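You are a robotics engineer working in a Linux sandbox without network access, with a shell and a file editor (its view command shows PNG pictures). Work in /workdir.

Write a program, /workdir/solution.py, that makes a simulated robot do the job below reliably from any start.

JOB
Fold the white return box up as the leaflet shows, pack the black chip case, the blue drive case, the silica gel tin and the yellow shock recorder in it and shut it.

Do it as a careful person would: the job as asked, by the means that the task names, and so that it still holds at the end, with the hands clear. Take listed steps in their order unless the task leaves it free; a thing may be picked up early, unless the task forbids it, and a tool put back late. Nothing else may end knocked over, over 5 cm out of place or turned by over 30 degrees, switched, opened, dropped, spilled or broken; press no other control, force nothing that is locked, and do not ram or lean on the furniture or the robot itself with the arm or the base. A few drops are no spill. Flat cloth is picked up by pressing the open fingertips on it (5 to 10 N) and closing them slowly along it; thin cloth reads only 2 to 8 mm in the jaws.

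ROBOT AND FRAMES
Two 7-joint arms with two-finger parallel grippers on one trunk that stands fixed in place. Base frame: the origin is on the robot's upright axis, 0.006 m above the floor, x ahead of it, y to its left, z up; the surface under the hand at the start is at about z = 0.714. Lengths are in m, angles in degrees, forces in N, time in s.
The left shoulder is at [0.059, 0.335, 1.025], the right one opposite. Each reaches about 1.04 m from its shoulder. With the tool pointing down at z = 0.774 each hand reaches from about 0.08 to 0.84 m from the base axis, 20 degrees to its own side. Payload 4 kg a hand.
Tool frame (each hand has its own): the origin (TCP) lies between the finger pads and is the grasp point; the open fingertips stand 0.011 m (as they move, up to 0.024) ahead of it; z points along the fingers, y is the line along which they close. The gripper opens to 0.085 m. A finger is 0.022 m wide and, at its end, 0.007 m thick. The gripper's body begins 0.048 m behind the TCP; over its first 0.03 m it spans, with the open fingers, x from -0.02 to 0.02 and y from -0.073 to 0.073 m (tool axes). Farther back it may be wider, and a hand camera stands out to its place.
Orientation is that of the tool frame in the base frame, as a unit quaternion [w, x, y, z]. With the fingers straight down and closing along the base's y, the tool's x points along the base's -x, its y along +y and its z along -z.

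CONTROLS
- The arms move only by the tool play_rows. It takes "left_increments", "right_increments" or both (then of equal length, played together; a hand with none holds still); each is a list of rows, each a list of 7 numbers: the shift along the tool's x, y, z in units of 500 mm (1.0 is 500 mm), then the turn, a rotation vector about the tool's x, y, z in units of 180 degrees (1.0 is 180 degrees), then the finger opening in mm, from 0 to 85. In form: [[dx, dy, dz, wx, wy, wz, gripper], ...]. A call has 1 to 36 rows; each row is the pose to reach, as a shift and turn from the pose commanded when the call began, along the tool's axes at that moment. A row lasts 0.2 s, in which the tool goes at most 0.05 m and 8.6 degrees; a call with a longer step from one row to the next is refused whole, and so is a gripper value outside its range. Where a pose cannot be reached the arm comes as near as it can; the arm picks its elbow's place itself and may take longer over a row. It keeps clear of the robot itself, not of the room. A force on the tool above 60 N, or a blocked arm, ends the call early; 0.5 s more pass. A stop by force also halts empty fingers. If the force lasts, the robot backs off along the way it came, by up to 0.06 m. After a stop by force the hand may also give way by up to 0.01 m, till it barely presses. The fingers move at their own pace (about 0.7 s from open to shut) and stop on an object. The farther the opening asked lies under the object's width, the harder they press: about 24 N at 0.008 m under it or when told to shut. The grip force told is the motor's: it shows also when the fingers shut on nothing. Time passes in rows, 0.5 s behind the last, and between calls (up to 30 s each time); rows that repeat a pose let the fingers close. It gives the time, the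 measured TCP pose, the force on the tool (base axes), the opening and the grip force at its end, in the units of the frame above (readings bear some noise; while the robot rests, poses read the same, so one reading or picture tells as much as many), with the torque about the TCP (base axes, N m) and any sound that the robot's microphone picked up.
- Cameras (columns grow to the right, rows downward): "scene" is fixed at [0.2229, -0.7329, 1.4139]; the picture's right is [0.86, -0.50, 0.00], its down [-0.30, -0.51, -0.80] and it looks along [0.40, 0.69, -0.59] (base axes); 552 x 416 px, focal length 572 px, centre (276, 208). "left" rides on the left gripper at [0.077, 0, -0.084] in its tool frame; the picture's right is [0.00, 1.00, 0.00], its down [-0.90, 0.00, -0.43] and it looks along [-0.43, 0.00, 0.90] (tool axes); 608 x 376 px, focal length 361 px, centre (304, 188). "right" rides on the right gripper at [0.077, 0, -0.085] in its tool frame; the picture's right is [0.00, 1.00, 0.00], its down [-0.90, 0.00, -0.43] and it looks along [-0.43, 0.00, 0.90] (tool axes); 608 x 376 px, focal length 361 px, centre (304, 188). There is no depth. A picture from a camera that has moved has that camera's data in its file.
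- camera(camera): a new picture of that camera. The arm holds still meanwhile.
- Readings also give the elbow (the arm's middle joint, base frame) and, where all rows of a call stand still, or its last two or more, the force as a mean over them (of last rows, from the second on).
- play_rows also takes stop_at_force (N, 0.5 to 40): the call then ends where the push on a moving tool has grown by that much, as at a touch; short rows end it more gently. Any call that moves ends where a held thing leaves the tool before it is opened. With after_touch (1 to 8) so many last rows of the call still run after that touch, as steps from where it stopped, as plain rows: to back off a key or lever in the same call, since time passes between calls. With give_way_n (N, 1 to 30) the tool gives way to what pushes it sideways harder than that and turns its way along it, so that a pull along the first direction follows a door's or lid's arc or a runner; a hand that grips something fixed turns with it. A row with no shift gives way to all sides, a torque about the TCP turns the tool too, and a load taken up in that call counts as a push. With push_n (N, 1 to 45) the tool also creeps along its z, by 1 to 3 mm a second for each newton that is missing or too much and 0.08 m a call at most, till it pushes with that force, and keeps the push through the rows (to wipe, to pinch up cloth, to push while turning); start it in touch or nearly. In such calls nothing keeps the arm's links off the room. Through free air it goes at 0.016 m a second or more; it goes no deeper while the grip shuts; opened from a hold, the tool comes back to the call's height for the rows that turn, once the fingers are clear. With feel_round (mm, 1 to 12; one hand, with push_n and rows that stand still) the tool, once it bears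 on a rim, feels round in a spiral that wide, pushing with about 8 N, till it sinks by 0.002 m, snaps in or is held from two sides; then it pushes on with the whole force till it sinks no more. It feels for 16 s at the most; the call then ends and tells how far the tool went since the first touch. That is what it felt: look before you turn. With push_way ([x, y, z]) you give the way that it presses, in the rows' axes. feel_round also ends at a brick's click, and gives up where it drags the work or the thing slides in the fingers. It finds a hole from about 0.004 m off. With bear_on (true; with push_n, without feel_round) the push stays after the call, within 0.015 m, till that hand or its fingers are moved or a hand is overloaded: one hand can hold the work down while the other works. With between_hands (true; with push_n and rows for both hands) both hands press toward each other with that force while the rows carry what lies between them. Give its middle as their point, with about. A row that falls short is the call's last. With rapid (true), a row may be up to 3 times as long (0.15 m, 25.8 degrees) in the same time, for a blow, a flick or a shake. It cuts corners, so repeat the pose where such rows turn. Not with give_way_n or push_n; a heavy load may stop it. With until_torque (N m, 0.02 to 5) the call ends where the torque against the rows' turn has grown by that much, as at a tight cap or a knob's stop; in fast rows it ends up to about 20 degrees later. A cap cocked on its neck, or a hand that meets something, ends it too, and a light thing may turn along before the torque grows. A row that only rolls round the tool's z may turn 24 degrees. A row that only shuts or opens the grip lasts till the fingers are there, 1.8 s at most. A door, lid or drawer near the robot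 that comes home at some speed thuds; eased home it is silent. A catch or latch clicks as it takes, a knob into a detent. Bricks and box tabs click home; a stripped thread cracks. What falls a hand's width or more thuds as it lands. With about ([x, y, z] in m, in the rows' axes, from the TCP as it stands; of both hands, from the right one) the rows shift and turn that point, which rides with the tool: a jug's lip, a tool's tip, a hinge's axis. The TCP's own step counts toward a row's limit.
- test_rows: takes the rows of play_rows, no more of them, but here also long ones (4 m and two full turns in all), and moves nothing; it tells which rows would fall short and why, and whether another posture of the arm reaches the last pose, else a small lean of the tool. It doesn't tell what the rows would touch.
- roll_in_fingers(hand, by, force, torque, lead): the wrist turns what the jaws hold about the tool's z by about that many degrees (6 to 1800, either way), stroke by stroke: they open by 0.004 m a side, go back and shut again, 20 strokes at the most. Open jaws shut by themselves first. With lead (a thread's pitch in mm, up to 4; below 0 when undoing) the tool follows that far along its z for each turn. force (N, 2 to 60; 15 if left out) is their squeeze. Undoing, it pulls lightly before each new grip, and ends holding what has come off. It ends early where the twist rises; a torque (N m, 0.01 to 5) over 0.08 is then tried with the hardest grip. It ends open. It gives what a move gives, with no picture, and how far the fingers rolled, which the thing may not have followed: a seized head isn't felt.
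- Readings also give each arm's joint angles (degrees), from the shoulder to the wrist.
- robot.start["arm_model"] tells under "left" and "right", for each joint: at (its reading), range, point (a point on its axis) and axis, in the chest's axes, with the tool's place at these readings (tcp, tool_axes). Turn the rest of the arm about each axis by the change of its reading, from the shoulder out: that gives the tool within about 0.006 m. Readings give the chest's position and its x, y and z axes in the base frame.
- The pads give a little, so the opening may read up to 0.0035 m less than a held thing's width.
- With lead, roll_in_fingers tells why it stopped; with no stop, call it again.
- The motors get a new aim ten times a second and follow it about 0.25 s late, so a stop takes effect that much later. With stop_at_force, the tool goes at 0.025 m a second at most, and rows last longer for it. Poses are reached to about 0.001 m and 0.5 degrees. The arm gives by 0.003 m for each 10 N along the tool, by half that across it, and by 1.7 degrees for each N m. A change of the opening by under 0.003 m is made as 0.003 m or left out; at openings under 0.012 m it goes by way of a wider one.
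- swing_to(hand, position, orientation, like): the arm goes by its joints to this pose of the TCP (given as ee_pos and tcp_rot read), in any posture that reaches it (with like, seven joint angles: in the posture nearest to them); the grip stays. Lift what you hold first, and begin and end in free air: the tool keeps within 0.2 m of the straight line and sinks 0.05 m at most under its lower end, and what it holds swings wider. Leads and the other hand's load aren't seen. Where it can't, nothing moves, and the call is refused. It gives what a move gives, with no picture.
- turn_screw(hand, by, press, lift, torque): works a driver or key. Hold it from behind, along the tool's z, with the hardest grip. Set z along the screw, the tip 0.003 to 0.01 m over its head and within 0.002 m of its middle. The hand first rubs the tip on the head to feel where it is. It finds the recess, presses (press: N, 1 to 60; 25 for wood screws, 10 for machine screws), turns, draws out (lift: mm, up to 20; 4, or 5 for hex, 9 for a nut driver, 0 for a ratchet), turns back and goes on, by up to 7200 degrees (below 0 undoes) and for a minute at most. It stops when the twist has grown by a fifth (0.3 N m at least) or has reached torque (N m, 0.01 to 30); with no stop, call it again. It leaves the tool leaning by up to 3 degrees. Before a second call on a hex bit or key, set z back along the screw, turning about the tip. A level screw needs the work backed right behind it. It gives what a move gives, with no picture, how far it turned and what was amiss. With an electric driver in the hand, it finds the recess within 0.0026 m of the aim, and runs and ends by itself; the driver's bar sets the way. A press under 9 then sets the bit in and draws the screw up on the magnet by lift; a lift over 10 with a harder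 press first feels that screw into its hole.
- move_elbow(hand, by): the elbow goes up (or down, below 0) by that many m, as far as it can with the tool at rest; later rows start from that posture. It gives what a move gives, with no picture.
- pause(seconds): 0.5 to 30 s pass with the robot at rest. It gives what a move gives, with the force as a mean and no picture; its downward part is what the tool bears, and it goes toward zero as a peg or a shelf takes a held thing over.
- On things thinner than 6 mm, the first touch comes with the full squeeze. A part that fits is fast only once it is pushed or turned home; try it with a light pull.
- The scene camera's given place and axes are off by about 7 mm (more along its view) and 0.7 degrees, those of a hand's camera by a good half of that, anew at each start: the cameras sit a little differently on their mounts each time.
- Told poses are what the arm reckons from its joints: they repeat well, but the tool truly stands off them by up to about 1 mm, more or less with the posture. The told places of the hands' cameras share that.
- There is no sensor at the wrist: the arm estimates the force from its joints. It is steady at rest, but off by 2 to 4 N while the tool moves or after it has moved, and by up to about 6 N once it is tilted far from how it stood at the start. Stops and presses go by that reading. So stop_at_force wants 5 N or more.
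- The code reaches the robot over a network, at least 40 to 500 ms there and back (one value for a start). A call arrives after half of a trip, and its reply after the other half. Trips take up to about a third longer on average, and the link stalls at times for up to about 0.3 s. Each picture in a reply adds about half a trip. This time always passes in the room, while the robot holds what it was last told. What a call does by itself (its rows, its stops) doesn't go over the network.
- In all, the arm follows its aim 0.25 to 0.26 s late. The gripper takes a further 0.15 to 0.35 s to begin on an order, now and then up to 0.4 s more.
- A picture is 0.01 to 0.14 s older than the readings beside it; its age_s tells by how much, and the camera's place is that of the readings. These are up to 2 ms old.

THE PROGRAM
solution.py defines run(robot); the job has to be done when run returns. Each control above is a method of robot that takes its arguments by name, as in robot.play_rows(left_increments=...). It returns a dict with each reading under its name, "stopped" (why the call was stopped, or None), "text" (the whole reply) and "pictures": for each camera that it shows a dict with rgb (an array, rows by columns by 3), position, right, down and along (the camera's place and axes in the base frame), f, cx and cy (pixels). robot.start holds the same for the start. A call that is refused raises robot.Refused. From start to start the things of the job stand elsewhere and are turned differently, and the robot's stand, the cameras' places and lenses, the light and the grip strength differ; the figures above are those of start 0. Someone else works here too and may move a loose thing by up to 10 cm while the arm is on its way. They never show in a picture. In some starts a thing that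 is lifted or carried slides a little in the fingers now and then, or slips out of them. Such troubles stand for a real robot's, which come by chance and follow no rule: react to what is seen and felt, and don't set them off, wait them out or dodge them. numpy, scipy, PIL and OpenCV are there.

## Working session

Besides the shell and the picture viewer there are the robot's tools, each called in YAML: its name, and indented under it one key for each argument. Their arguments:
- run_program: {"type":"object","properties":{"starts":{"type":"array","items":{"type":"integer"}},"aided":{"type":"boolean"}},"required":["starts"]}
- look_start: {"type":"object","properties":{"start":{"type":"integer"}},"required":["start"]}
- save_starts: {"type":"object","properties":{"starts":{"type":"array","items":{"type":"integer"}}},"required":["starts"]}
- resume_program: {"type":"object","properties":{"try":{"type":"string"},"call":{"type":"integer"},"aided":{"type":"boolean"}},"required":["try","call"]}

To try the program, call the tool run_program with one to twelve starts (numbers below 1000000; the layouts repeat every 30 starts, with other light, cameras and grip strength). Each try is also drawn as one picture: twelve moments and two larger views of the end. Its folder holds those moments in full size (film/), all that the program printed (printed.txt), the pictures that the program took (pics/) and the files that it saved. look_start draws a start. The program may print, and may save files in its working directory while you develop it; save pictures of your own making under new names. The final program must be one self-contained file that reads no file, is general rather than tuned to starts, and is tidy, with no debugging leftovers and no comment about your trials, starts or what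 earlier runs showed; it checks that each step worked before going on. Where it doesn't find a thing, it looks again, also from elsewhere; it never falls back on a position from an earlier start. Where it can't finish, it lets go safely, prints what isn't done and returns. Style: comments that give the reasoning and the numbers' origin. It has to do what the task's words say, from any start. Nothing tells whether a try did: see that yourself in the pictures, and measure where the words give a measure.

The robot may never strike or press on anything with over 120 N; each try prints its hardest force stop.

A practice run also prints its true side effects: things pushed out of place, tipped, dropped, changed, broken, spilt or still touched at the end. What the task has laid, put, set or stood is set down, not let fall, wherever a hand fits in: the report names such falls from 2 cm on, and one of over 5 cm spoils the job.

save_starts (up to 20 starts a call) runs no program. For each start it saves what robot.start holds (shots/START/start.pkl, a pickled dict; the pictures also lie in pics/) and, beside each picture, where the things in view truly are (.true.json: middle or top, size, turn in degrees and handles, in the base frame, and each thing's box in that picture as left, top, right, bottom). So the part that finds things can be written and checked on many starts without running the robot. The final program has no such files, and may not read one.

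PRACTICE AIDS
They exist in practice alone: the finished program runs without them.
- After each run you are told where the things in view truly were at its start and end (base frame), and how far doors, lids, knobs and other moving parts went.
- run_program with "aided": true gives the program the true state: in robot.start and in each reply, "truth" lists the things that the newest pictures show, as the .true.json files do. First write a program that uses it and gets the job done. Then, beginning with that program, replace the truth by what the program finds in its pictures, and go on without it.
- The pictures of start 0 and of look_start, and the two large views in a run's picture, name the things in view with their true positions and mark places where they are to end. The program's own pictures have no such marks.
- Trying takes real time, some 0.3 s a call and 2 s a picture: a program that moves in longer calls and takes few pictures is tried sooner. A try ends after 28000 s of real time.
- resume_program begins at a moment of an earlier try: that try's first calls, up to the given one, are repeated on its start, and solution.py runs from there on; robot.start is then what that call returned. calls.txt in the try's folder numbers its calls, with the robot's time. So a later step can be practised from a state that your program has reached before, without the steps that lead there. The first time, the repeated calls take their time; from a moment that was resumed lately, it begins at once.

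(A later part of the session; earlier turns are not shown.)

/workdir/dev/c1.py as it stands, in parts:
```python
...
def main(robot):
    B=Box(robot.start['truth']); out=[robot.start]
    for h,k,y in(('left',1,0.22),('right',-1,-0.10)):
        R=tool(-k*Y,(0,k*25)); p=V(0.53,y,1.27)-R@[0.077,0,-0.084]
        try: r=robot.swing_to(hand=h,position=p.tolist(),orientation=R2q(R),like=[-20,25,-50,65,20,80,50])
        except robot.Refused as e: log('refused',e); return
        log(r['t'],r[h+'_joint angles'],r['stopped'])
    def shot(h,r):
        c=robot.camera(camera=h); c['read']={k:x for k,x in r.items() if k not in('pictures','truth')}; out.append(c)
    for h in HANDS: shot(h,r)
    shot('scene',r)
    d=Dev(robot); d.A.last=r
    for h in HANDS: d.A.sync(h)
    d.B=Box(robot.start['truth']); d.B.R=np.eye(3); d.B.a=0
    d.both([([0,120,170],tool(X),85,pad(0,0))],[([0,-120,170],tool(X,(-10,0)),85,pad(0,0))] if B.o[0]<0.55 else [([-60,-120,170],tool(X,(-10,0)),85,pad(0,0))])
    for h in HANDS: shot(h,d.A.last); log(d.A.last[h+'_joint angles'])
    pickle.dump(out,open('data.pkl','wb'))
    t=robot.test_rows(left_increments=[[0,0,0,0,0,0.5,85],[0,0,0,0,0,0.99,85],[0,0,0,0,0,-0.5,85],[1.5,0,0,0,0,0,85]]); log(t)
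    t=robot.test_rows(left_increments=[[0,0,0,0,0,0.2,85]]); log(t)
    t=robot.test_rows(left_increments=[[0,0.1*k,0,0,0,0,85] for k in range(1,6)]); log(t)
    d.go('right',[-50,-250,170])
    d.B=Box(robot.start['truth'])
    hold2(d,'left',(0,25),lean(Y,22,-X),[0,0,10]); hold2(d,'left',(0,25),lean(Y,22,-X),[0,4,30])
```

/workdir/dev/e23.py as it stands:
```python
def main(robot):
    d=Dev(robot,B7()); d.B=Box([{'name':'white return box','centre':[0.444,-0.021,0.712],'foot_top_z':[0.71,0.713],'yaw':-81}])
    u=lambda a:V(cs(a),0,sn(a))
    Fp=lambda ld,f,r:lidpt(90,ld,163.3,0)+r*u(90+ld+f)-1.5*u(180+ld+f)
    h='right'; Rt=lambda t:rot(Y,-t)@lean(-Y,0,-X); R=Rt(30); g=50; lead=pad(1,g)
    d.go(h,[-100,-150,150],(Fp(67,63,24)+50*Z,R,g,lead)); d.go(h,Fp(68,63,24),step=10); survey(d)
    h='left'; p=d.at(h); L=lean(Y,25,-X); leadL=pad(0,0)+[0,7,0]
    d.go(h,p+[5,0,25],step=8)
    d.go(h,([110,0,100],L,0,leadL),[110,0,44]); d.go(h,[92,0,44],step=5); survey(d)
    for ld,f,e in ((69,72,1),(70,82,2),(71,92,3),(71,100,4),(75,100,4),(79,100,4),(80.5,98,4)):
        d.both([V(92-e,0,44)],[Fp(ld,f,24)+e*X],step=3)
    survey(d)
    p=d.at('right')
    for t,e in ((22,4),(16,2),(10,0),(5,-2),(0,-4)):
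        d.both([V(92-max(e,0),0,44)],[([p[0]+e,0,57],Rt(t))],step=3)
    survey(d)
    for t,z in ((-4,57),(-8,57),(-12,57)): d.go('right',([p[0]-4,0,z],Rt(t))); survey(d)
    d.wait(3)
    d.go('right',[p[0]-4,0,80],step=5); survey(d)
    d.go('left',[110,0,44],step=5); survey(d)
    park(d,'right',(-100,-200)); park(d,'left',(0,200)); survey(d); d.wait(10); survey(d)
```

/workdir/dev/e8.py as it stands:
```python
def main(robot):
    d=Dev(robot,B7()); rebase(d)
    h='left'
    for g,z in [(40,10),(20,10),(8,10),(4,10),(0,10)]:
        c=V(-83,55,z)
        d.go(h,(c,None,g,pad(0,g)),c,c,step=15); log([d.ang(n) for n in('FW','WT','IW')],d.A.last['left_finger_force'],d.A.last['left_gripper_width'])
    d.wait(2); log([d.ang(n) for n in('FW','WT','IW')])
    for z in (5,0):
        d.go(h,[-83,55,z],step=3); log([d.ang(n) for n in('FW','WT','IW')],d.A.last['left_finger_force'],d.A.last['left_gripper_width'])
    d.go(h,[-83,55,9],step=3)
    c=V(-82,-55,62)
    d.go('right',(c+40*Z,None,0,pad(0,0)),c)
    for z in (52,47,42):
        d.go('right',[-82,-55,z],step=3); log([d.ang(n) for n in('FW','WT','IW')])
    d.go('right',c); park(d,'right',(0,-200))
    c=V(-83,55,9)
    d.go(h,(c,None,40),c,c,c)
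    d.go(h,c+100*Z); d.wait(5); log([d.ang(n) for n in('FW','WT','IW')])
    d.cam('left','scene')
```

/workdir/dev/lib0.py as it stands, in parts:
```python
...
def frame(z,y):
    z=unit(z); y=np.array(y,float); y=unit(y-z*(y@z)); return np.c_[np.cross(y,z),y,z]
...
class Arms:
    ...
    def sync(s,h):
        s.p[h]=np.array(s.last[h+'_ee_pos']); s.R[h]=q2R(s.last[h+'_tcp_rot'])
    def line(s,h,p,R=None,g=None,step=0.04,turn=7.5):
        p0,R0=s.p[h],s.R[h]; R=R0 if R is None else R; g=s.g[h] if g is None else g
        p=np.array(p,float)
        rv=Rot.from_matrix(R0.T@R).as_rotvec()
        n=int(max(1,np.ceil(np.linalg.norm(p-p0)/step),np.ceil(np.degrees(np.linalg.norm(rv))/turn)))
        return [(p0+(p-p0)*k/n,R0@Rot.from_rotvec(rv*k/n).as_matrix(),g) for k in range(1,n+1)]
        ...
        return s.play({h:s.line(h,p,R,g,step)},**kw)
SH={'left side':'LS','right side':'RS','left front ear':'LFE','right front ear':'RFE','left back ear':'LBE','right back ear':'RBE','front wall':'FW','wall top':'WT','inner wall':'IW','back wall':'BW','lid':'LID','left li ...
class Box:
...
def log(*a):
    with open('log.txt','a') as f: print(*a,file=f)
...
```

View /workdir/tmp/m.png

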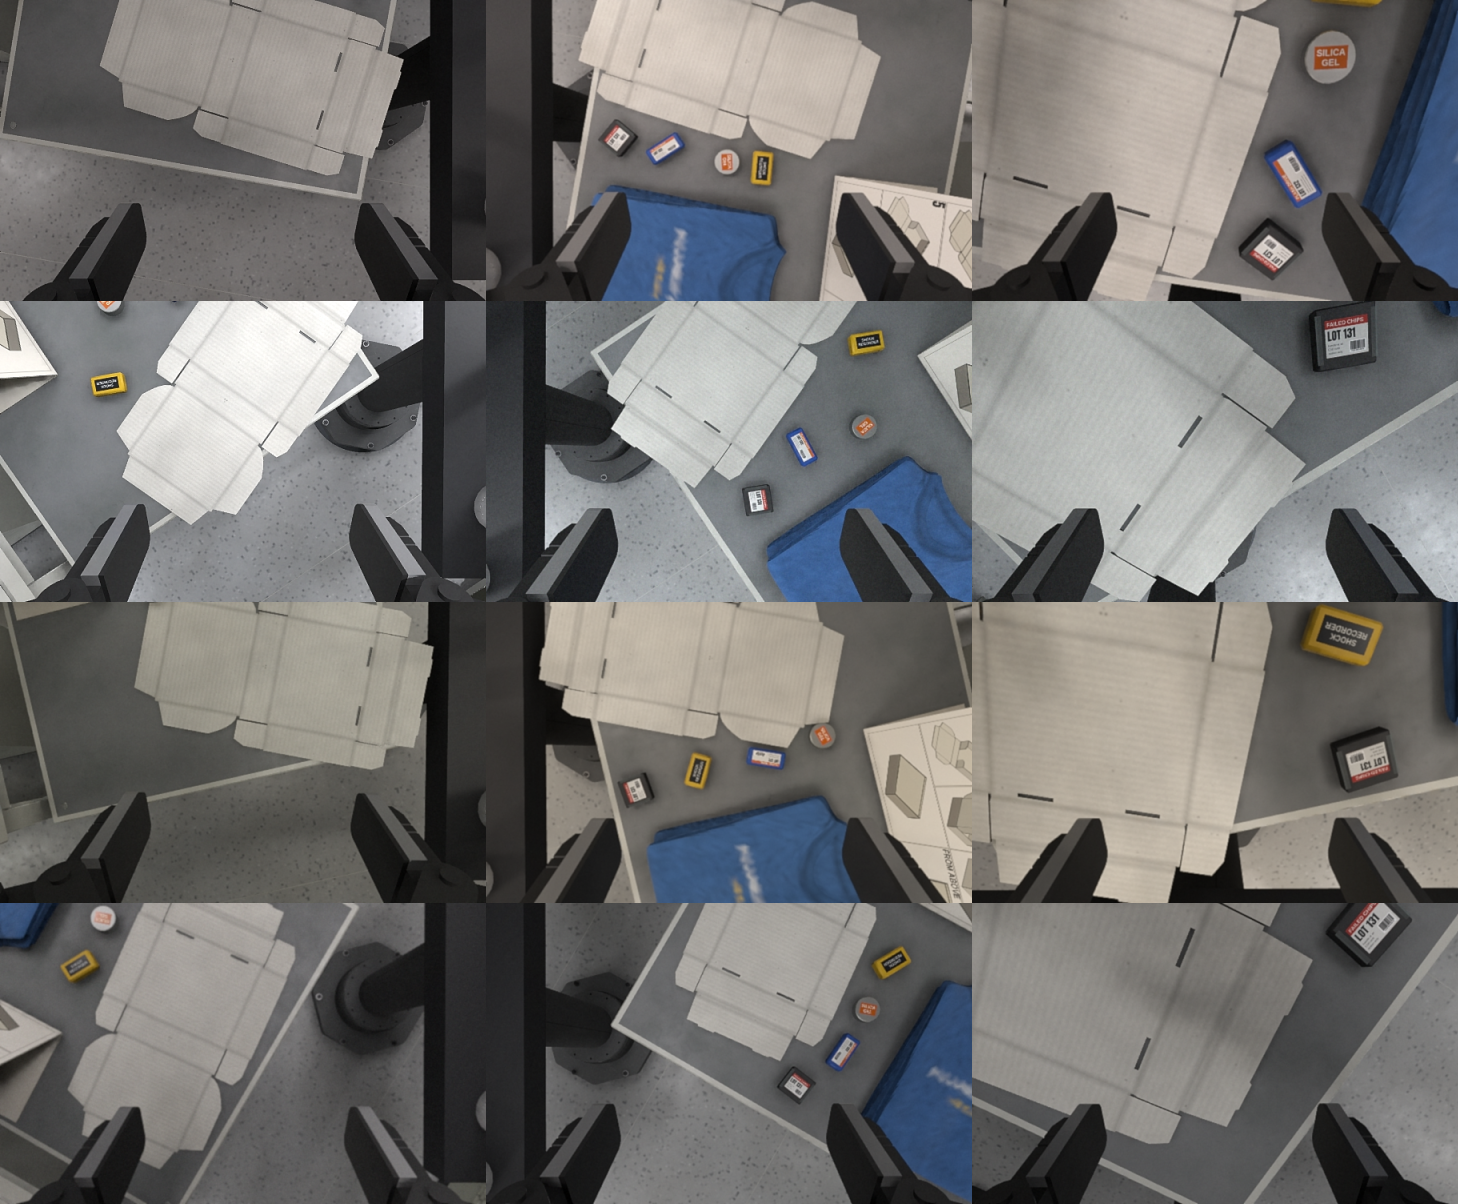

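```bash
cd /workdir; cat > src/a_base.py <<'E'
"""Fold the white return box, pack the four parts in it and shut it.

Lengths are in mm, angles in degrees and forces in N; metres appear only where
the robot is spoken to.  The box frame has its origin on the table under the
middle of the box's floor, x toward the lid, y to the left and z up.

The card keeps only about 0.6 of the angle that a crease was bent to, and a
crease takes about 0.3 N m while the whole box weighs about 1 N.  So every
crease is bent well past where it is to stay, and one hand always holds the box
while the other works.  A hinged model of the card is fitted to the hand
cameras' pictures before and after each step.
"""
import re
from collections import namedtuple

import cv2
import numpy as np
from scipy import ndimage
from scipy.spatial.transform import Rotation

X, Y, Z = np.eye(3)
HANDS = ('left', 'right')
SIDE = {'left': 1, 'right': -1}
OTHER = {'left': 'right', 'right': 'left'}


class Failed(Exception):
    """A step could not be done."""


# ------------------------------------------------------------------ geometry

def vec(*values):
    return np.array(values, float)


def unit(v):
    return v / np.maximum(np.linalg.norm(v, axis=-1, keepdims=True), 1e-9)


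def cos(angle):
    return np.cos(np.radians(angle))


def sin(angle):
    return np.sin(np.radians(angle))


def heading(v):
    return np.degrees(np.arctan2(v[1], v[0]))


def wrap(angle, period=360):
    return (angle + period / 2) % period - period / 2


def turn(axis, angle):
    return cv2.Rodrigues(unit(axis) * np.radians(angle))[0]


def rotation_vector(R):
    return Rotation.from_matrix(R).as_rotvec(degrees=True)


def steps(first, last, step):
    """Evenly spaced values from first to last, at most step apart."""
    return np.linspace(first, last, int(np.ceil(abs(last - first) / step)) + 1)


def grid(*axes):
    return np.stack(np.meshgrid(*axes, indexing='ij'), -1).reshape(-1, len(axes))


def placed(points, places):
    """The points turned and shifted to each of the places (x, y, yaw)."""
    c, s = cos(places[:, 2:]), sin(places[:, 2:])
    x, y, z = np.asarray(points, float).T
    return np.stack([c * x - s * y + places[:, :1], s * x + c * y + places[:, 1:2],
                     z + 0 * c], -1)


# ---------------------------------------------------------------- the gripper

Pose = namedtuple('Pose', 'tcp R grip')
FINGER_WIDTH, FINGER_THICKNESS = 22, 7


def tip_ahead(grip):
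    """The fingertips swing forward from 11 to 24 mm past the TCP as they close."""
    return np.interp(grip, [0, 20, 35, 50, 65, 75, 85], [24, 23.8, 22.7, 20.7, 17.5, 14.7, 11])


def tip_of(pose):
    return pose.tcp + pose.R[:, 2] * tip_ahead(pose.grip)


def tool(camera, lean=0 * X):
    """Tool axes for fingers that point down, with the hand's camera on the given side.

    The hand's body leans toward `lean`, by as many degrees as that is long.
    """
    angle = np.linalg.norm(lean)
    z = -Z * cos(angle) - unit(lean) * sin(angle)
    x = unit(camera - z * (camera @ z))
    return np.column_stack([x, np.cross(z, x), z])


def hand_balls(pose, with_body):
    """Centres and radii of balls that together cover a hand."""
    tip, half = tip_ahead(pose.grip), pose.grip / 2
    balls = [(0, half + 4, tip - 5, 15), (0, half + 7, tip - 25, 18),
             (0, half + 16, tip - 50, 24), (0, 52, -62, 24)]
    if with_body:
        balls += [(0, 0, z, 50) for z in (-85, -135, -190, -250, -310)] + [(68, 25, -100, 34)]
    balls = np.array([(x, k * y, z, r) for x, y, z, r in balls for k in (1, -1)])
    return pose.tcp + balls[:, :3] @ pose.R.T, balls[:, 3]


E
cat > src/b_card.py <<'E'
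# ------------------------------------------------------------------- the card
# Creases and outlines of the flat blank, measured in pictures of it.

CARD = 3.0
HALF_X, HALF_Y = 86.5, 101.5        # the floor's creases
WALL = 51.0                         # height of the walls
EAR_X = 83.3                        # the ears' creases
ROLL_TOP, INNER_WALL = 7.0, 49.0    # the front wall's top strip and inner leaf
LID, WING_Y, FLAP = 163.3, 96.7, 42.0
LID_X = HALF_X + WALL
FRONT_EDGE = LID_X + ROLL_TOP + INNER_WALL

Panel = namedtuple('Panel', 'parent crease outward outline')


def make_panels():
    def mirrored(*half):
        return list(half) + [(x, -y) for x, y in half[::-1]]

    def strip(parent, near, far, half_width, far_half_width=None):
        outline = mirrored((near, half_width), (far, far_half_width or half_width))
        return Panel(parent, near * X, np.sign(near) * X, outline)

    panels = {
        'floor': Panel(None, None, None, mirrored((-HALF_X, HALF_Y), (HALF_X, HALF_Y))),
        'front wall': strip('floor', -HALF_X, -LID_X, 103),
        'wall top': strip('front wall', -LID_X, -LID_X - ROLL_TOP, 103),
        'inner wall': strip('wall top', -LID_X - ROLL_TOP, -FRONT_EDGE, 98),
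        'back wall': strip('floor', HALF_X, LID_X, 103),
        'lid': strip('back wall', LID_X, LID_X + LID, WING_Y),
        'flap': strip('lid', LID_X + LID, LID_X + LID + FLAP, 91, 80),
    }
    for hand, k in SIDE.items():
        side = [(-EAR_X, HALF_Y), (EAR_X, HALF_Y), (EAR_X, HALF_Y + WALL), (-EAR_X, HALF_Y + WALL)]
        panels[hand + ' side'] = Panel('floor', k * HALF_Y * Y, k * Y, [(x, k * y) for x, y in side])
        ear = [(EAR_X, 104.5), (142, 104.5), (142, 140), (130, 151), (EAR_X, 151)]
        for end, j in ((' front ear', -1), (' back ear', 1)):
            panels[hand + end] = Panel(hand + ' side', j * EAR_X * X, j * X,
                                       [(j * x, k * y) for x, y in ear])
        wing = [(7, 0), (14, 16), (30, 33), (54, 42), (141, 42), (160, 0)]
        panels[hand + ' wing'] = Panel('lid', k * WING_Y * Y, k * Y,
                                       [(LID_X + s, k * (WING_Y + r)) for s, r in wing])
    return {name: p._replace(outline=np.array([(x, y, 0) for x, y in p.outline], float))
            for name, p in panels.items()}


PANELS = make_panels()


def sides_of(outline):
    """Both ends and the outward normal of each side of a convex outline."""
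    ends = np.roll(outline, -1, 0)
    normals = unit(np.cross(ends - outline, Z))
    normals *= np.sign(normals[0] @ (outline[0] - outline.mean(0)))
    return outline, ends, normals


def make_rim(name):
    """Points round both faces of a panel: place, way along, way out, face normal; and creases."""
    creases = [n for n, p in PANELS.items() if p.parent and name in (n, p.parent)]
    rim, on_crease = [], []
    for a, b, out in zip(*sides_of(PANELS[name].outline)):
        crease = next((n for n in creases if np.allclose(
            (np.array([a, b]) - PANELS[n].crease) @ PANELS[n].outward, 0)), '')
        count = int(np.linalg.norm(b - a) / 7.5)
        for t in (np.arange(count) + 0.5) / max(count, 1):
            rim += [(a + t * (b - a) + CARD * Z, unit(b - a), out, Z),
                    (a + t * (b - a), unit(b - a), out, -Z)]
            on_crease += [crease] * 2
    return np.array(rim), np.array(on_crease)


RIMS = {name: make_rim(name) for name in PANELS}


class Box(dict):
    """Where the box stands (x, y, z, yaw) and how far each crease is folded."""

    @classmethod
    def flat(cls, **place):
        return cls(place, **{name: 0.0 for name in PANELS if name != 'floor'})

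    def but(self, changes):
        return Box({**self, **changes})

    @property
    def R(self):
        return turn(Z, self['yaw'])

    @property
    def origin(self):
        return vec(self['x'], self['y'], self['z'])

    @property
    def place(self):
        return vec(self['x'], self['y'], self['yaw'])

    def to_base(self, point):
        return self.origin + np.asarray(point, float) @ self.R.T

    def to_box(self, point):
        return (point - self.origin) @ self.R

    def pose(self, point, R, grip=0, aside=0):
        """The hand with its fingertips' middle, or the spot `aside` of it along y, at point."""
        R = self.R @ R
        return Pose(self.to_base(point) - R @ vec(0, aside, tip_ahead(grip)), R, grip)

    def frames(self):
        """For each panel, the turn and shift from the flat blank to the base frame."""
        frames = {'floor': (self.R, self.origin)}
        for name, panel in list(PANELS.items())[1:]:
            R, shift = frames[panel.parent]
            fold = turn(np.cross(panel.outward, Z), self[name])
            pivot = panel.crease + CARD / 2 * Z
            frames[name] = R @ fold, shift + R @ (pivot - fold @ pivot)
        return frames

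    def rim(self):
        """The rims of all panels in the base frame."""
        return np.concatenate([RIMS[name][0] @ R.T + np.outer([1, 0, 0, 0], shift)
                               for name, (R, shift) in self.frames().items()])

    def hides(self, eye, points):
        """Which points lie behind some panel, as seen from eye."""
        hidden = np.zeros(len(points), bool)
        for name, (R, shift) in self.frames().items():
            start, ray = (points - shift) @ R, unit(eye - points) @ R
            way = (CARD / 2 - start[:, 2]) / np.where(ray[:, 2] == 0, 1e-9, ray[:, 2])
            corners, _, normals = sides_of(PANELS[name].outline)
            outside = (start + way[:, None] * ray) @ normals.T - (corners * normals).sum(1)
            hidden |= (way > 0) & (outside.max(1) < CARD / 2)
        return hidden

    def shown(self, view):
        """The rim points at which the view should show a step from white card to darker.

        Cut edges are brown and the table is grey; a crease shows so only on its
        outer side, where the card opens when it is well bent.
        """
        rim = self.rim()
        sharp = np.array([self.get(name, 0) > 45 for name in RIM_CREASE]) & RIM_OUTER
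        facing = (unit(view.eye - rim[:, 0]) * rim[:, 3]).sum(1) > 0.15
        index = np.flatnonzero(((RIM_CREASE == '') | sharp) & facing & view.sees(rim[:, 0]))
        return index[~self.hides(view.eye, rim[index, 0])]


RIM_PANEL = np.concatenate([[name] * len(rim) for name, (rim, _) in RIMS.items()])
RIM_CREASE = np.concatenate([creases for _, creases in RIMS.values()])
RIM_OUTER = np.concatenate([rim[:, 3, 2] < 0 for rim, _ in RIMS.values()])


# ------------------------------------------------------------------- pictures

class View:
    """A hand camera's picture.

    `mount` is how the camera sits off its told place (shift and turn along its
    own axes); all views of one hand share that array.
    """

    def __init__(self, picture, hand, poses, mount):
        self.hand, self.mount = hand, mount
        self.rgb = np.asarray(picture['rgb'], np.float32)
        self.grey = cv2.GaussianBlur(self.rgb.mean(2), (0, 0), 0.7) + 5
        self.told_eye = 1000 * np.array(picture['position'])
        self.told_axes = np.column_stack([picture[k] for k in ('right', 'down', 'along')])
        self.focal = picture['f']
        self.centre = vec(picture['cx'], picture['cy']) - 0.5
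        self.size = vec(*self.grey.shape[::-1])
        balls = [hand_balls(poses[h], with_body=h != hand) for h in HANDS]
        self.balls, self.radii = (np.concatenate(part) for part in zip(*balls))
        self.fields = {}

    @property
    def eye(self):
        return self.told_eye + self.told_axes @ self.mount[:3]

    @property
    def axes(self):
        return self.told_axes @ cv2.Rodrigues(np.radians(self.mount[3:]))[0]

    def project(self, points):
        local = (points - self.eye) @ self.axes
        return self.centre + self.focal * local[..., :2] / np.maximum(local[..., 2:], 1)

    def sees(self, points):
        """Which points are in the picture and not behind a hand."""
        pixels = self.project(points)
        to_balls = self.balls - self.eye
        grazing = np.sqrt(np.maximum((to_balls ** 2).sum(1) - self.radii ** 2, 0))
        rays = points - self.eye
        behind = np.linalg.norm(rays, axis=-1, keepdims=True) > grazing - self.radii
        covered = ((unit(rays) @ to_balls.T > grazing) & behind).any(-1)
        return ((pixels > 3) & (pixels < self.size - 4)).all(-1) & ~covered

    def edges(self, points, along, out):
        """Pixels of edge points, and the edges' outward normals in the picture."""
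        pixels = self.project(points)
        normals = unit(self.project(points + along) - pixels)[..., ::-1] * [1, -1]
        outward = ((self.project(points + out) - pixels) * normals).sum(-1, keepdims=True)
        return pixels, normals * np.sign(outward)

    def match(self, pixels, normals, blur):
        """From 0 to 1, how clearly the picture darkens along the normals at the pixels."""
        if blur not in self.fields:
            slope = np.dstack(np.gradient(cv2.GaussianBlur(np.log(self.grey), (0, 0), blur))[::-1])
            self.fields[blur] = -slope / np.hypot(np.linalg.norm(slope, axis=2, keepdims=True),
                                                  0.06 / blur)
        at = np.clip(np.rint(pixels), 0, self.size - 1).astype(int)
        return np.maximum((self.fields[blur][at[..., 1], at[..., 0]] * normals).sum(-1), 0) ** 3

    def find_steps(self, pixels, normals, reach):
        """How far along each normal the nearest clear step to darker lies; nan for none."""
        offsets = np.arange(-reach - 1.5, reach + 2, 0.5)
        lines = pixels[:, None] + offsets[:, None] * normals[:, None]
        across = normals[:, None, ::-1] * [1, -1]
        profile = sum(ndimage.map_coordinates(self.grey, (lines + k * across).T[::-1], order=1,
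                                              mode='nearest').T for k in (-2, 0, 2))
        drop = (profile[:, :-4] - profile[:, 4:]) / profile.max(1, keepdims=True)
        before, peak, after = drop[:, :-2], drop[:, 1:-1], drop[:, 2:]
        offsets = offsets[3:-3]
        merit = peak * ((peak >= before) & (peak > after) & (peak > 0.06))
        best = np.arange(len(pixels)), (merit / (1 + (offsets / reach) ** 2)).argmax(1)
        between = (after[best] - before[best]) / np.maximum(
            2 * peak[best] - before[best] - after[best], 1e-9)
        return np.where(merit[best] > 0, offsets[best[1]] + between / 4, np.nan)


def search_place(box, views, places, blur):
    """The box at the one of the places (x, y, yaw) that the views bear out best."""
    score = np.zeros(len(places))
    for view in views:
        rim = box.but({'x': 0, 'y': 0, 'yaw': 0}).rim()
        rim = rim[box.shown(view)] if len(places) < 5000 else rim[(RIM_CREASE == '') & ~RIM_OUTER][::3]
        for first in range(0, len(places), 500):
            some = places[first:first + 500]
            points = placed(rim[:, 0], some)
            ways = (placed(rim[:, k], some * [0, 0, 1]) for k in (1, 2))
            pixels, normals = view.edges(points, *ways)
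            inside = ((pixels > 0) & (pixels < view.size)).all(-1)
            score[first:first + 500] += ((view.match(pixels, normals, blur) - 0.2) * inside).sum(1)
    return box.but(dict(zip(('x', 'y', 'yaw'), places[score.argmax()])))


def fit(box, views, spreads, reaches=(5, 3, 2, 2), mounts=()):
    """Least-squares fit of the box's rim to the steps seen near it.

    `spreads` names the free values and how far each may be off.  The cameras'
    `mounts`, if given, are fitted along with them, in place.
    """
    names = list(spreads)
    expected = np.concatenate([[box[name] for name in names]] + [0 * m for m in mounts])
    spread = np.concatenate([list(spreads.values())] + [[3, 3, 3, 0.4, 0.4, 0.4] for _ in mounts])
    values = np.concatenate([expected[:len(names)], *mounts])

    def adopt(values):
        for mount, part in zip(mounts, values[len(names):].reshape(-1, 6)):
            mount[:] = part
        return box.but(dict(zip(names, values)))

    for reach in reaches:
        now, found = adopt(values), []
        for view in views:
            index = now.shown(view)
            pixels, normals = view.edges(*now.rim()[index, :3].swapaxes(0, 1))
            off = view.find_steps(pixels, normals, reach)
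            good = np.isfinite(off)
            found.append((view, index[good], (pixels + off[:, None] * normals)[good], normals[good]))

        def errors(values):
            points = adopt(values).rim()[:, 0]
            return np.concatenate([((view.project(points[index]) - seen) * normals).sum(1)
                                   for view, index, seen, normals in found])

        error = errors(values)
        slopes = np.column_stack([(errors(values + nudge) - error) / 0.01
                                  for nudge in 0.01 * np.eye(len(values))])
        change = 0 * values
        for _ in range(4):
            weights = 1 / (1 + ((error + slopes @ change) / (0.35 * reach)) ** 2)
            change = np.linalg.solve(slopes.T * weights @ slopes + np.diag(spread ** -2.0),
                                     (expected - values) / spread ** 2 - slopes.T * weights @ error)
        values = values + change
    return adopt(values)


def support(box, views, panels=PANELS):
    """The share of these panels' rim that the views show where the model has it."""
    hits = []
    for view in views:
        index = box.shown(view)
        index = index[np.isin(RIM_PANEL[index], list(panels))]
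        off = view.find_steps(*view.edges(*box.rim()[index, :3].swapaxes(0, 1)), 2)
        hits += list(np.isfinite(off))
    return sum(hits) / (len(hits) + 2)


E
cat > dev/vt.py <<'E'
import pickle,time,sys,glob
exec(open('/workdir/src/a_base.py').read()); exec(open('/workdir/src/b_card.py').read())
np.set_printoptions(precision=2,suppress=True,linewidth=200)
def poses(r):
    return {h:Pose(1000*np.array(r[h+'_ee_pos']),Rotation.from_quat(np.roll(r[h+'_tcp_rot'],-1)).as_matrix(),1000*r[h+'_gripper_width']) for h in HANDS}
def load(f):
    D=pickle.load(open(f,'rb')); M={h:np.zeros(6) for h in HANDS}; V=[]
    for h in HANDS: V.append(View(D[0]['pictures'][h],h,poses(D[0]),M[h]))
    for c in D[1:]:
        h=list(c['pictures'])[0]
        if h!='scene': V.append(View(c['pictures'][h],h,poses(c['read']),M[h]))
    th={t['name']:t for c in D for t in c['truth']}; t=th['white return box']
    T=Box.flat(x=t['centre'][0]*1e3,y=t['centre'][1]*1e3,z=(t['centre'][2]+sum(t['foot_top_z']))/3*1e3-1.5,yaw=t['yaw']+90)
    return V,M,T,th
def draw(box,v,s=2):
    im=cv2.resize(v.rgb.astype('u1'),None,fx=s,fy=s,interpolation=cv2.INTER_CUBIC)
    i=box.shown(v); p,n=v.edges(*box.rim()[i,:3].swapaxes(0,1)); o=v.find_steps(p,n,2)
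    for q,k in zip(p,o): cv2.circle(im,tuple(np.rint(((q+.5)*s-.5)*4).astype(int)),5,(0,255,0) if np.isfinite(k) else (255,0,0),-1,cv2.LINE_AA,2)
    return im
def save(ims,c):
    ims=list(ims); ims+=[0*ims[0]]*(-len(ims)%c)
    cv2.imwrite('/workdir/tmp/m.png',np.vstack([np.hstack(ims[i:i+c]) for i in range(0,len(ims),c)])[...,::-1])
E
cat > dev/t1.py <<'E'
exec(open('dev/vt.py').read())
acc=0;cnt=0
P=grid(np.arange(-210,360,.25),np.arange(-165,165.1,.25),[3.]); sh=(2280,1321)
for f in sorted(glob.glob('runs/049*/data.pkl')):
    V,M,T,th=load(f); t0=time.time()
    b=Box.flat(x=500,y=100,z=720,yaw=0)
    b=search_place(b,V[2:4],grid(steps(300,720,15),steps(-150,360,15),steps(-60,110,5)),7); b0=b.place-T.place
    b=search_place(b,V[2:4],b.place+grid(steps(-15,15,3),steps(-15,15,3),steps(-5,5,1)),3); t1=time.time()
    b=fit(b,V[:4],dict(x=20,y=20,z=20,yaw=5),(8,5,3,2),list(M.values()))
    b=fit(b,V,dict(x=20,y=20,z=20,yaw=5),(6,3,2,2),list(M.values()))
    print(f[5:17],b0,b.origin-T.origin,'%.1f'%(b['yaw']-T['yaw']),M['left'],M['right'],np.array([support(b,[v]) for v in V]),'%.1f %.1f'%(t1-t0,time.time()-t1))
    for v in V:
        Q=b.to_base(P).astype('f4'); px=v.project(Q).astype('f4').reshape(*sh,2); m=cv2.resize(v.sees(Q.reshape(*sh,3)[::8,::8]).astype('f4'),sh[::-1])>.99
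        g=cv2.remap(v.rgb.mean(2),px[...,0],px[...,1],cv2.INTER_CUBIC); g/=np.percentile(g[m],75); w=m*(300/(v.eye[2]-720))**4
        acc=acc+g*w; cnt=cnt+w
np.save('tmp/avg.npy',((acc+acc[:,::-1])/(cnt+cnt[:,::-1]+1e-6)).astype('f4'))
E
python3 dev/t1.py
cat > dev/t2.py <<'E'
exec(open('dev/vt.py').read())
a=np.load('tmp/avg.npy'); im=cv2.cvtColor(np.clip(a.T[660:]*200,0,255).astype('u1'),cv2.COLOR_GRAY2RGB).copy()
for n,p in PANELS.items():
    cv2.polylines(im,[np.rint((p.outline[:,:2]+[210,0])*4*16).astype('i4')],True,(255,0,0),1,cv2.LINE_AA,4)
for x in range(-200,360,20): cv2.putText(im,str(x),((x+210)*4-12,655),0,.4,(255,255,0)); cv2.line(im,((x+210)*4,625),((x+210)*4,640),(255,255,0))
save([im[100:,:1300],im[100:,980:]],1)
E
python3 dev/t2.py
```

```text
049_start11/ [-5.  0. -1.] [ 0.2  -1.08  1.61] -0.4 [ 3.16 -0.4  -4.85 -0.25 -0.33  0.38] [ 0.99  4.3   0.79  0.35 -0.    0.03] [0.92 0.93 0.99 0.99 0.92 0.84] 1.5 0.3
049_start14/ [ 0. -1.  0.] [-0.85  0.85  0.76] -0.3 [-3.37  5.15 -0.3   0.08 -0.12 -0.17] [ 0.86 -2.88 12.32 -0.18 -0.27  0.12] [0.95 0.93 0.94 0.97 0.95 0.94] 1.4 0.3
049_start15/ [-8. -8. -1.] [-0.98 -0.15 -0.37] -0.2 [ 1.24 -0.65 -0.4   0.12 -0.23 -0.07] [ 2.21  1.64  4.65  0.2   0.23 -0.01] [0.94 0.97 0.99 0.99 0.94 0.84] 1.5 0.3
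049_start2/d [-5. -3.  3.] [-0.9   0.51  1.21] 0.4 [-1.69  0.94  4.56  0.18 -0.59  0.32] [ 1.24  3.51  4.24 -0.15 -0.59 -0.14] [0.97 0.96 0.97 0.99 0.89 0.94] 1.5 0.3
049_start22/ [5. 0. 1.] [0.19 0.98 1.1 ] -0.4 [-4.04 -3.38 -1.5  -0.05  0.07 -0.09] [-0.7   1.74 -7.14  0.24 -0.3   0.13] [0.88 0.94 0.99 0.98 0.79 0.9 ] 1.4 0.3
049_start33/ [ 0. -3.  0.] [-0.9   0.72 -0.57] 0.2 [-1.26  0.66 -7.51 -0.11 -0.23 -0.02] [-5.02 -0.81  8.07 -0.39  0.44  0.18] [0.96 0.93 0.98 0.98 0.88 0.91] 1.6 0.3
049_start5/d [-5.  3.  0.] [-0.94 -0.25  3.05] -0.3 [-3.2   1.34 -2.83  0.04  0.23  0.17] [-0.24  2.97 10.37  0.43  0.25 -0.15] [0.96 0.95 0.97 0.96 0.81 0.84] 1.7 0.3
049_start7/d [-7. -4. -2.] [-0.42 -0.05  0.29] -0.0 [ 3.12  3.59  2.07  0.07 -0.24  0.33] [ 4.63 -3.25  2.48 -0.28 -0.22 -0.1 ] [0.97 0.93 0.99 0.99 0.94 0.94] 1.6 0.3
```

View /workdir/tmp/m.png

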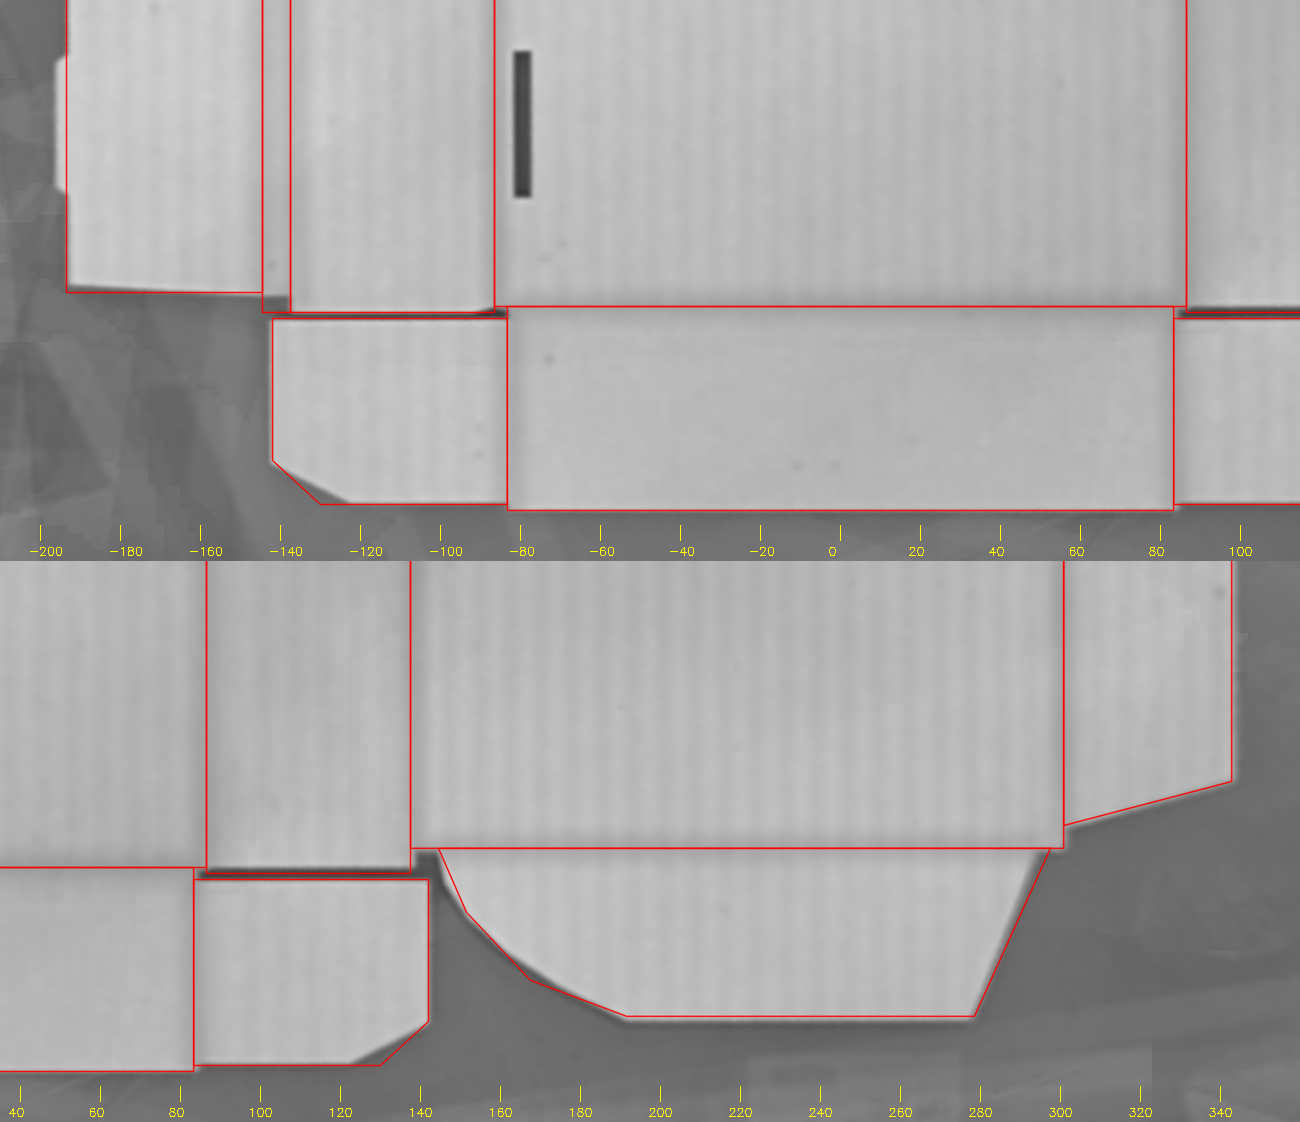

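```bash
cd /workdir; cat > dev/t3.py <<'E'
exec(open('dev/vt.py').read())
a=np.load('tmp/avg.npy')
def edge(p,n,w=4):
    p=vec(*p);n=unit(vec(*n));t=np.arange(-w,w,.05); q=p+t[:,None]*n
    I=ndimage.map_coordinates(a,((q+[210,165])*4).T,order=3); d=-ndimage.gaussian_filter1d(I,6,order=1); return q[d.argmax()]
for nm,L in dict(front=[((-193,y),(-1,0)) for y in(10,90)]+[((-196,56),(-1,0))],inner=[((x,98),(0,1)) for x in(-188,-170,-150,-141)],fw=[((-137,101),(-1,0))]+[((x,102),(0,1)) for x in(-130,-100,-88)],
  ear=[((-110,105),(0,-1)),((110,105),(0,-1)),((-142,120),(-1,0)),((142,120),(1,0)),((138,142),(0,1)),((126,149),(0,1)),((100,151),(0,1))],side=[((0,152),(0,1))],bw=[((110,102),(0,1)),((139,100),(1,0))],
  wing=[((145,y),(-1,0)) for y in(100,103,108,113,118,123)]+[((x,y),(0,1)) for x,y in((165,127),(172,131),(180,135),(188,138),(195,139),(230,139),(275,139))]+[((294,102),(1,0)),((281,134),(1,0))],
  lid=[((142,97),(0,1)),((298,97),(0,1)),((301,94.5),(1,0))],flap=[((305,90),(0,1)),((338,82),(0,1)),((343,20),(1,0)),((343,70),(1,0))],slot=[((-82,56),(1,0)),((-77,56),(-1,0)),((-79.5,37),(0,1)),((-79.5,74),(0,-1))]).items():
    print(nm,*[np.round(edge(*x),1) for x in L])
for x0 in(-86.5,-141,86.5,137.5,300.8):
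    i=int((x0+210)*4); p=ndimage.gaussian_filter1d(a[:,560:760].mean(1),8)[i-30:i+30]; print(x0,(i-30+p.argmin())/4-210,end='; ')
for x0,y0 in((0,101.5),(220,96.7)):
    i=int((y0+165)*4); j=int((x0+210)*4); p=ndimage.gaussian_filter1d(a[j-200:j+200].mean(0),4)[i-30:i+30]; print(y0,(i-30+p.argmin())/4-165,end='; ')
E
python3 dev/t3.py
```

```text
front [-193.1   10. ] [-193.1   90. ] [-196.   56.]
inner [-188.    96.2] [-170.    97.4] [-150.    98.5] [-141.    98.9]
fw [-137.6  101. ] [-130.   103.2] [-100.   103.1] [-88.  102.2]
ear [-110.   104.8] [110.  104.6] [-142.6  120. ] [142. 120.] [138.  142.7] [126.  148.6] [100.  150.6]
side [  0.  152.5]
bw [110.  101.6] [138.8 100. ]
wing [144.9 100. ] [145.6 103. ] [147.8 108. ] [144.9 113. ] [144.6 118. ] [144.4 123. ] [165. 125.] [172.  129.4] [180. 134.] [188.  137.9] [195.  139.8] [230.  139.7] [275.  139.6] [292.4 102. ] [279.6 134. ]
lid [142.   97.6] [298.   97.4] [301.2  94.5]
flap [305.   90.8] [338.   81.5] [343.5  20. ] [343.5  70. ]
slot [-81.7  56. ] [-77.3  56. ] [-79.5  37.6] [-79.5  74.3]
-86.5 -86.5; -141 -137.25; 86.5 86.5; 137.5 138.0; 300.8 300.25; 101.5 101.25; 96.7 96.25; 
```

```bash
cd /workdir; python3 - <<'E'
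s=open('src/b_card.py').read()
a=s.index('CARD = 3.0'); b=s.index('def sides_of')
s=s[:a]+'''CARD = 3.0
HALF_X, HALF_Y = 86.5, 101.5        # the floor's creases
WALL, BACK_WALL = 51.0, 52.0        # heights of the walls
EAR_X = 83.3                        # the ears' creases
WALL_TOP, INNER_WALL = 7.0, 48.5    # the front wall's top strip and inner leaf
LID, WING_Y, FLAP = 162.5, 97.0, 42.3
TAB_Y = (38, 74)                    # where the inner wall's tabs and their slots are
SLOT_X = (-81.8, -77.2)
FRONT_EDGE = HALF_X + WALL + WALL_TOP + INNER_WALL
LID_X = HALF_X + BACK_WALL

Panel = namedtuple('Panel', 'parent crease outward outline')


def flat_points(points):
    return np.array([(x, y, 0) for x, y in points], float)


def rectangle(xs, ys):
    return flat_points([(xs[0], ys[0]), (xs[1], ys[0]), (xs[1], ys[1]), (xs[0], ys[1])])


def make_panels():
    def strip(parent, near, length, half_width, far_half_width):
        far = near + np.sign(near) * length
        return Panel(parent, near * X, np.sign(near) * X, flat_points(
            [(near, half_width), (far, far_half_width), (far, -far_half_width), (near, -half_width)]))

    panels = {
        'floor': Panel(None, None, None, rectangle((-HALF_X, HALF_X), (-HALF_Y, HALF_Y))),
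        'front wall': strip('floor', -HALF_X, WALL, 103, 103),
        'wall top': strip('front wall', -HALF_X - WALL, WALL_TOP, 98.8, 98.8),
        'inner wall': strip('wall top', INNER_WALL - FRONT_EDGE, INNER_WALL, 98.8, 96),
        'back wall': strip('floor', HALF_X, BACK_WALL, HALF_Y, HALF_Y),
        'lid': strip('back wall', LID_X, LID, WING_Y, WING_Y),
        'flap': strip('lid', LID_X + LID, FLAP, 91.8, 80),
    }
    side = rectangle((-EAR_X, EAR_X), (HALF_Y, HALF_Y + WALL))
    ear = flat_points([(EAR_X, 104.7), (142.2, 104.7), (142.2, 140.6), (122, 150.6), (EAR_X, 150.6)])
    wing = flat_points([(144.3, WING_Y), (147.8, 108), (165, 125), (191, 139.5), (277.4, 139.5),
                        (294.4, WING_Y)])
    for hand, k in SIDE.items():
        panels[hand + ' side'] = Panel('floor', k * HALF_Y * Y, k * Y, side * [1, k, 1])
        for end, j in ((' front ear', -1), (' back ear', 1)):
            panels[hand + end] = Panel(hand + ' side', j * EAR_X * X, j * X, ear * [j, k, 1])
        panels[hand + ' wing'] = Panel('lid', k * WING_Y * Y, k * Y, wing * [1, k, 1])
    return panels


PANELS = make_panels()


'''+s[b:]
a=s.index('def make_rim'); b=s.index('RIMS = ')
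s=s[:a]+'''def make_rim(name):
    """Points round both faces of a panel, and the crease that each lies on, if any.

    A point is four vectors: its place, the ways along and out of the edge, the face's normal.
    """
    creases = [n for n, p in PANELS.items() if p.parent and name in (n, p.parent)]
    sides = list(zip(*sides_of(PANELS[name].outline)))
    if name == 'floor':
        sides += [(a, b, -out) for k in (1, -1)
                  for a, b, out in zip(*sides_of(rectangle(SLOT_X, TAB_Y) * [1, k, 1]))]
    rim, on_crease = [], []
    for a, b, out in sides:
        crease = next((n for n in creases if np.allclose(
            (np.array([a, b]) - PANELS[n].crease) @ PANELS[n].outward, 0)), '')
        count = int(np.linalg.norm(b - a) / 7.5)
        for k in range(count):
            point = a + (b - a) * (k + 0.5) / count
            if point[0] == -FRONT_EDGE and TAB_Y[0] < abs(point[1]) < TAB_Y[1]:
                point = point + CARD * out
            rim += [(point + CARD * Z, unit(b - a), out, Z), (point, unit(b - a), out, -Z)]
            on_crease += [crease] * 2
    return np.array(rim), np.array(on_crease)


'''+s[b:]
s=s.replace('[3, 3, 3, 0.4, 0.4, 0.4]','[3, 3, 7, 0.4, 0.4, 0.4]')
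open('src/b_card.py','w').write(s)
E
python3 dev/t1.py; python3 dev/t3.py
```

```text
049_start11/ [-5.  0. -1.] [ 0.29 -1.08  1.36] -0.4 [ 3.53 -1.25 -4.75 -0.34 -0.39  0.42] [0.73 3.71 1.04 0.3  0.02 0.1 ] [0.93 0.98 0.99 0.99 0.96 0.96] 1.8 0.4
049_start14/ [ 0. -1.  0.] [-0.54  0.5  -0.76] -0.2 [-2.41  3.52  1.27 -0.07 -0.22 -0.32] [ 0.99 -3.42 13.97 -0.23 -0.26  0.08] [0.98 0.97 0.96 0.97 0.98 0.97] 1.6 0.3
049_start15/ [-8.  7. -1.] [-1.12 -0.06 -0.97] -0.2 [ 0.56 -1.13  0.33  0.09 -0.15 -0.03] [ 1.45  1.48  5.55  0.21  0.32 -0.08] [0.98 0.98 0.99 0.99 0.98 0.96] 1.4 0.3
049_start2/d [-5. -3.  3.] [-0.93  0.58  1.03] 0.4 [-1.65  1.05  5.03  0.19 -0.6   0.3 ] [ 0.74  3.95  4.19 -0.08 -0.53 -0.13] [0.99 0.97 0.98 0.99 0.91 0.98] 1.5 0.3
049_start22/ [5. 0. 1.] [0.39 0.94 2.05] -0.4 [-2.94 -1.54 -2.32  0.12 -0.03 -0.12] [-0.79  1.59 -8.18  0.22 -0.32  0.2 ] [0.98 0.98 0.99 0.98 0.84 0.96] 1.7 0.3
049_start33/ [ 0. -3.  0.] [-0.91  0.84 -0.42] 0.3 [-0.98  0.17 -7.66 -0.17 -0.28 -0.04] [-5.7   0.71  7.86 -0.24  0.51  0.2 ] [0.97 0.96 0.98 0.98 0.93 0.98] 1.7 0.3
049_start5/d [-5.  3.  0.] [-0.84 -0.38  1.39] -0.2 [-4.   -0.15 -1.31 -0.06  0.35  0.06] [-0.56  1.4  12.41  0.28  0.31 -0.18] [0.99 0.97 0.97 0.97 0.92 0.94] 1.7 0.3
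049_start7/d [-7. -4. -2.] [-0.16 -0.1   0.13] -0.1 [ 3.59  3.73  2.3   0.1  -0.31  0.28] [ 4.45 -3.3   3.14 -0.28 -0.18 -0.07] [0.99 0.97 0.99 0.99 0.97 0.97] 1.7 0.3
front [-192.9   10. ] [-192.8   90. ] [-195.9   56. ]
inner [-188.    96.1] [-170.    97.4] [-150.    98.4] [-141.    98.8]
fw [-137.6  101. ] [-130.   103.1] [-100.  103.] [-88. 102.]
ear [-110.   104.7] [110.  104.6] [-142.5  120. ] [142.1 120. ] [138.  142.5] [126.  148.5] [100.  150.5]
side [  0.  152.5]
bw [110.  101.6] [138.9 100. ]
wing [145. 100.] [145.7 103. ] [147.8 108. ] [144.6 113. ] [144.8 118. ] [144.6 123. ] [165. 125.] [172.  129.4] [180.  133.9] [188.  137.9] [195.  139.7] [230.  139.7] [275.  139.7] [292.6 102. ] [279.8 134. ]
lid [142.   97.6] [298.   97.4] [301.3  94.5]
flap [305.   90.9] [338.   81.8] [343.6  20. ] [343.6  70. ]
slot [-81.7  56. ] [-77.2  56. ] [-79.5  37.6] [-79.5  74.3]
-86.5 -86.5; -141 -137.0; 86.5 86.5; 137.5 138.0; 300.8 300.25; 101.5 101.25; 96.7 96.5; 
```

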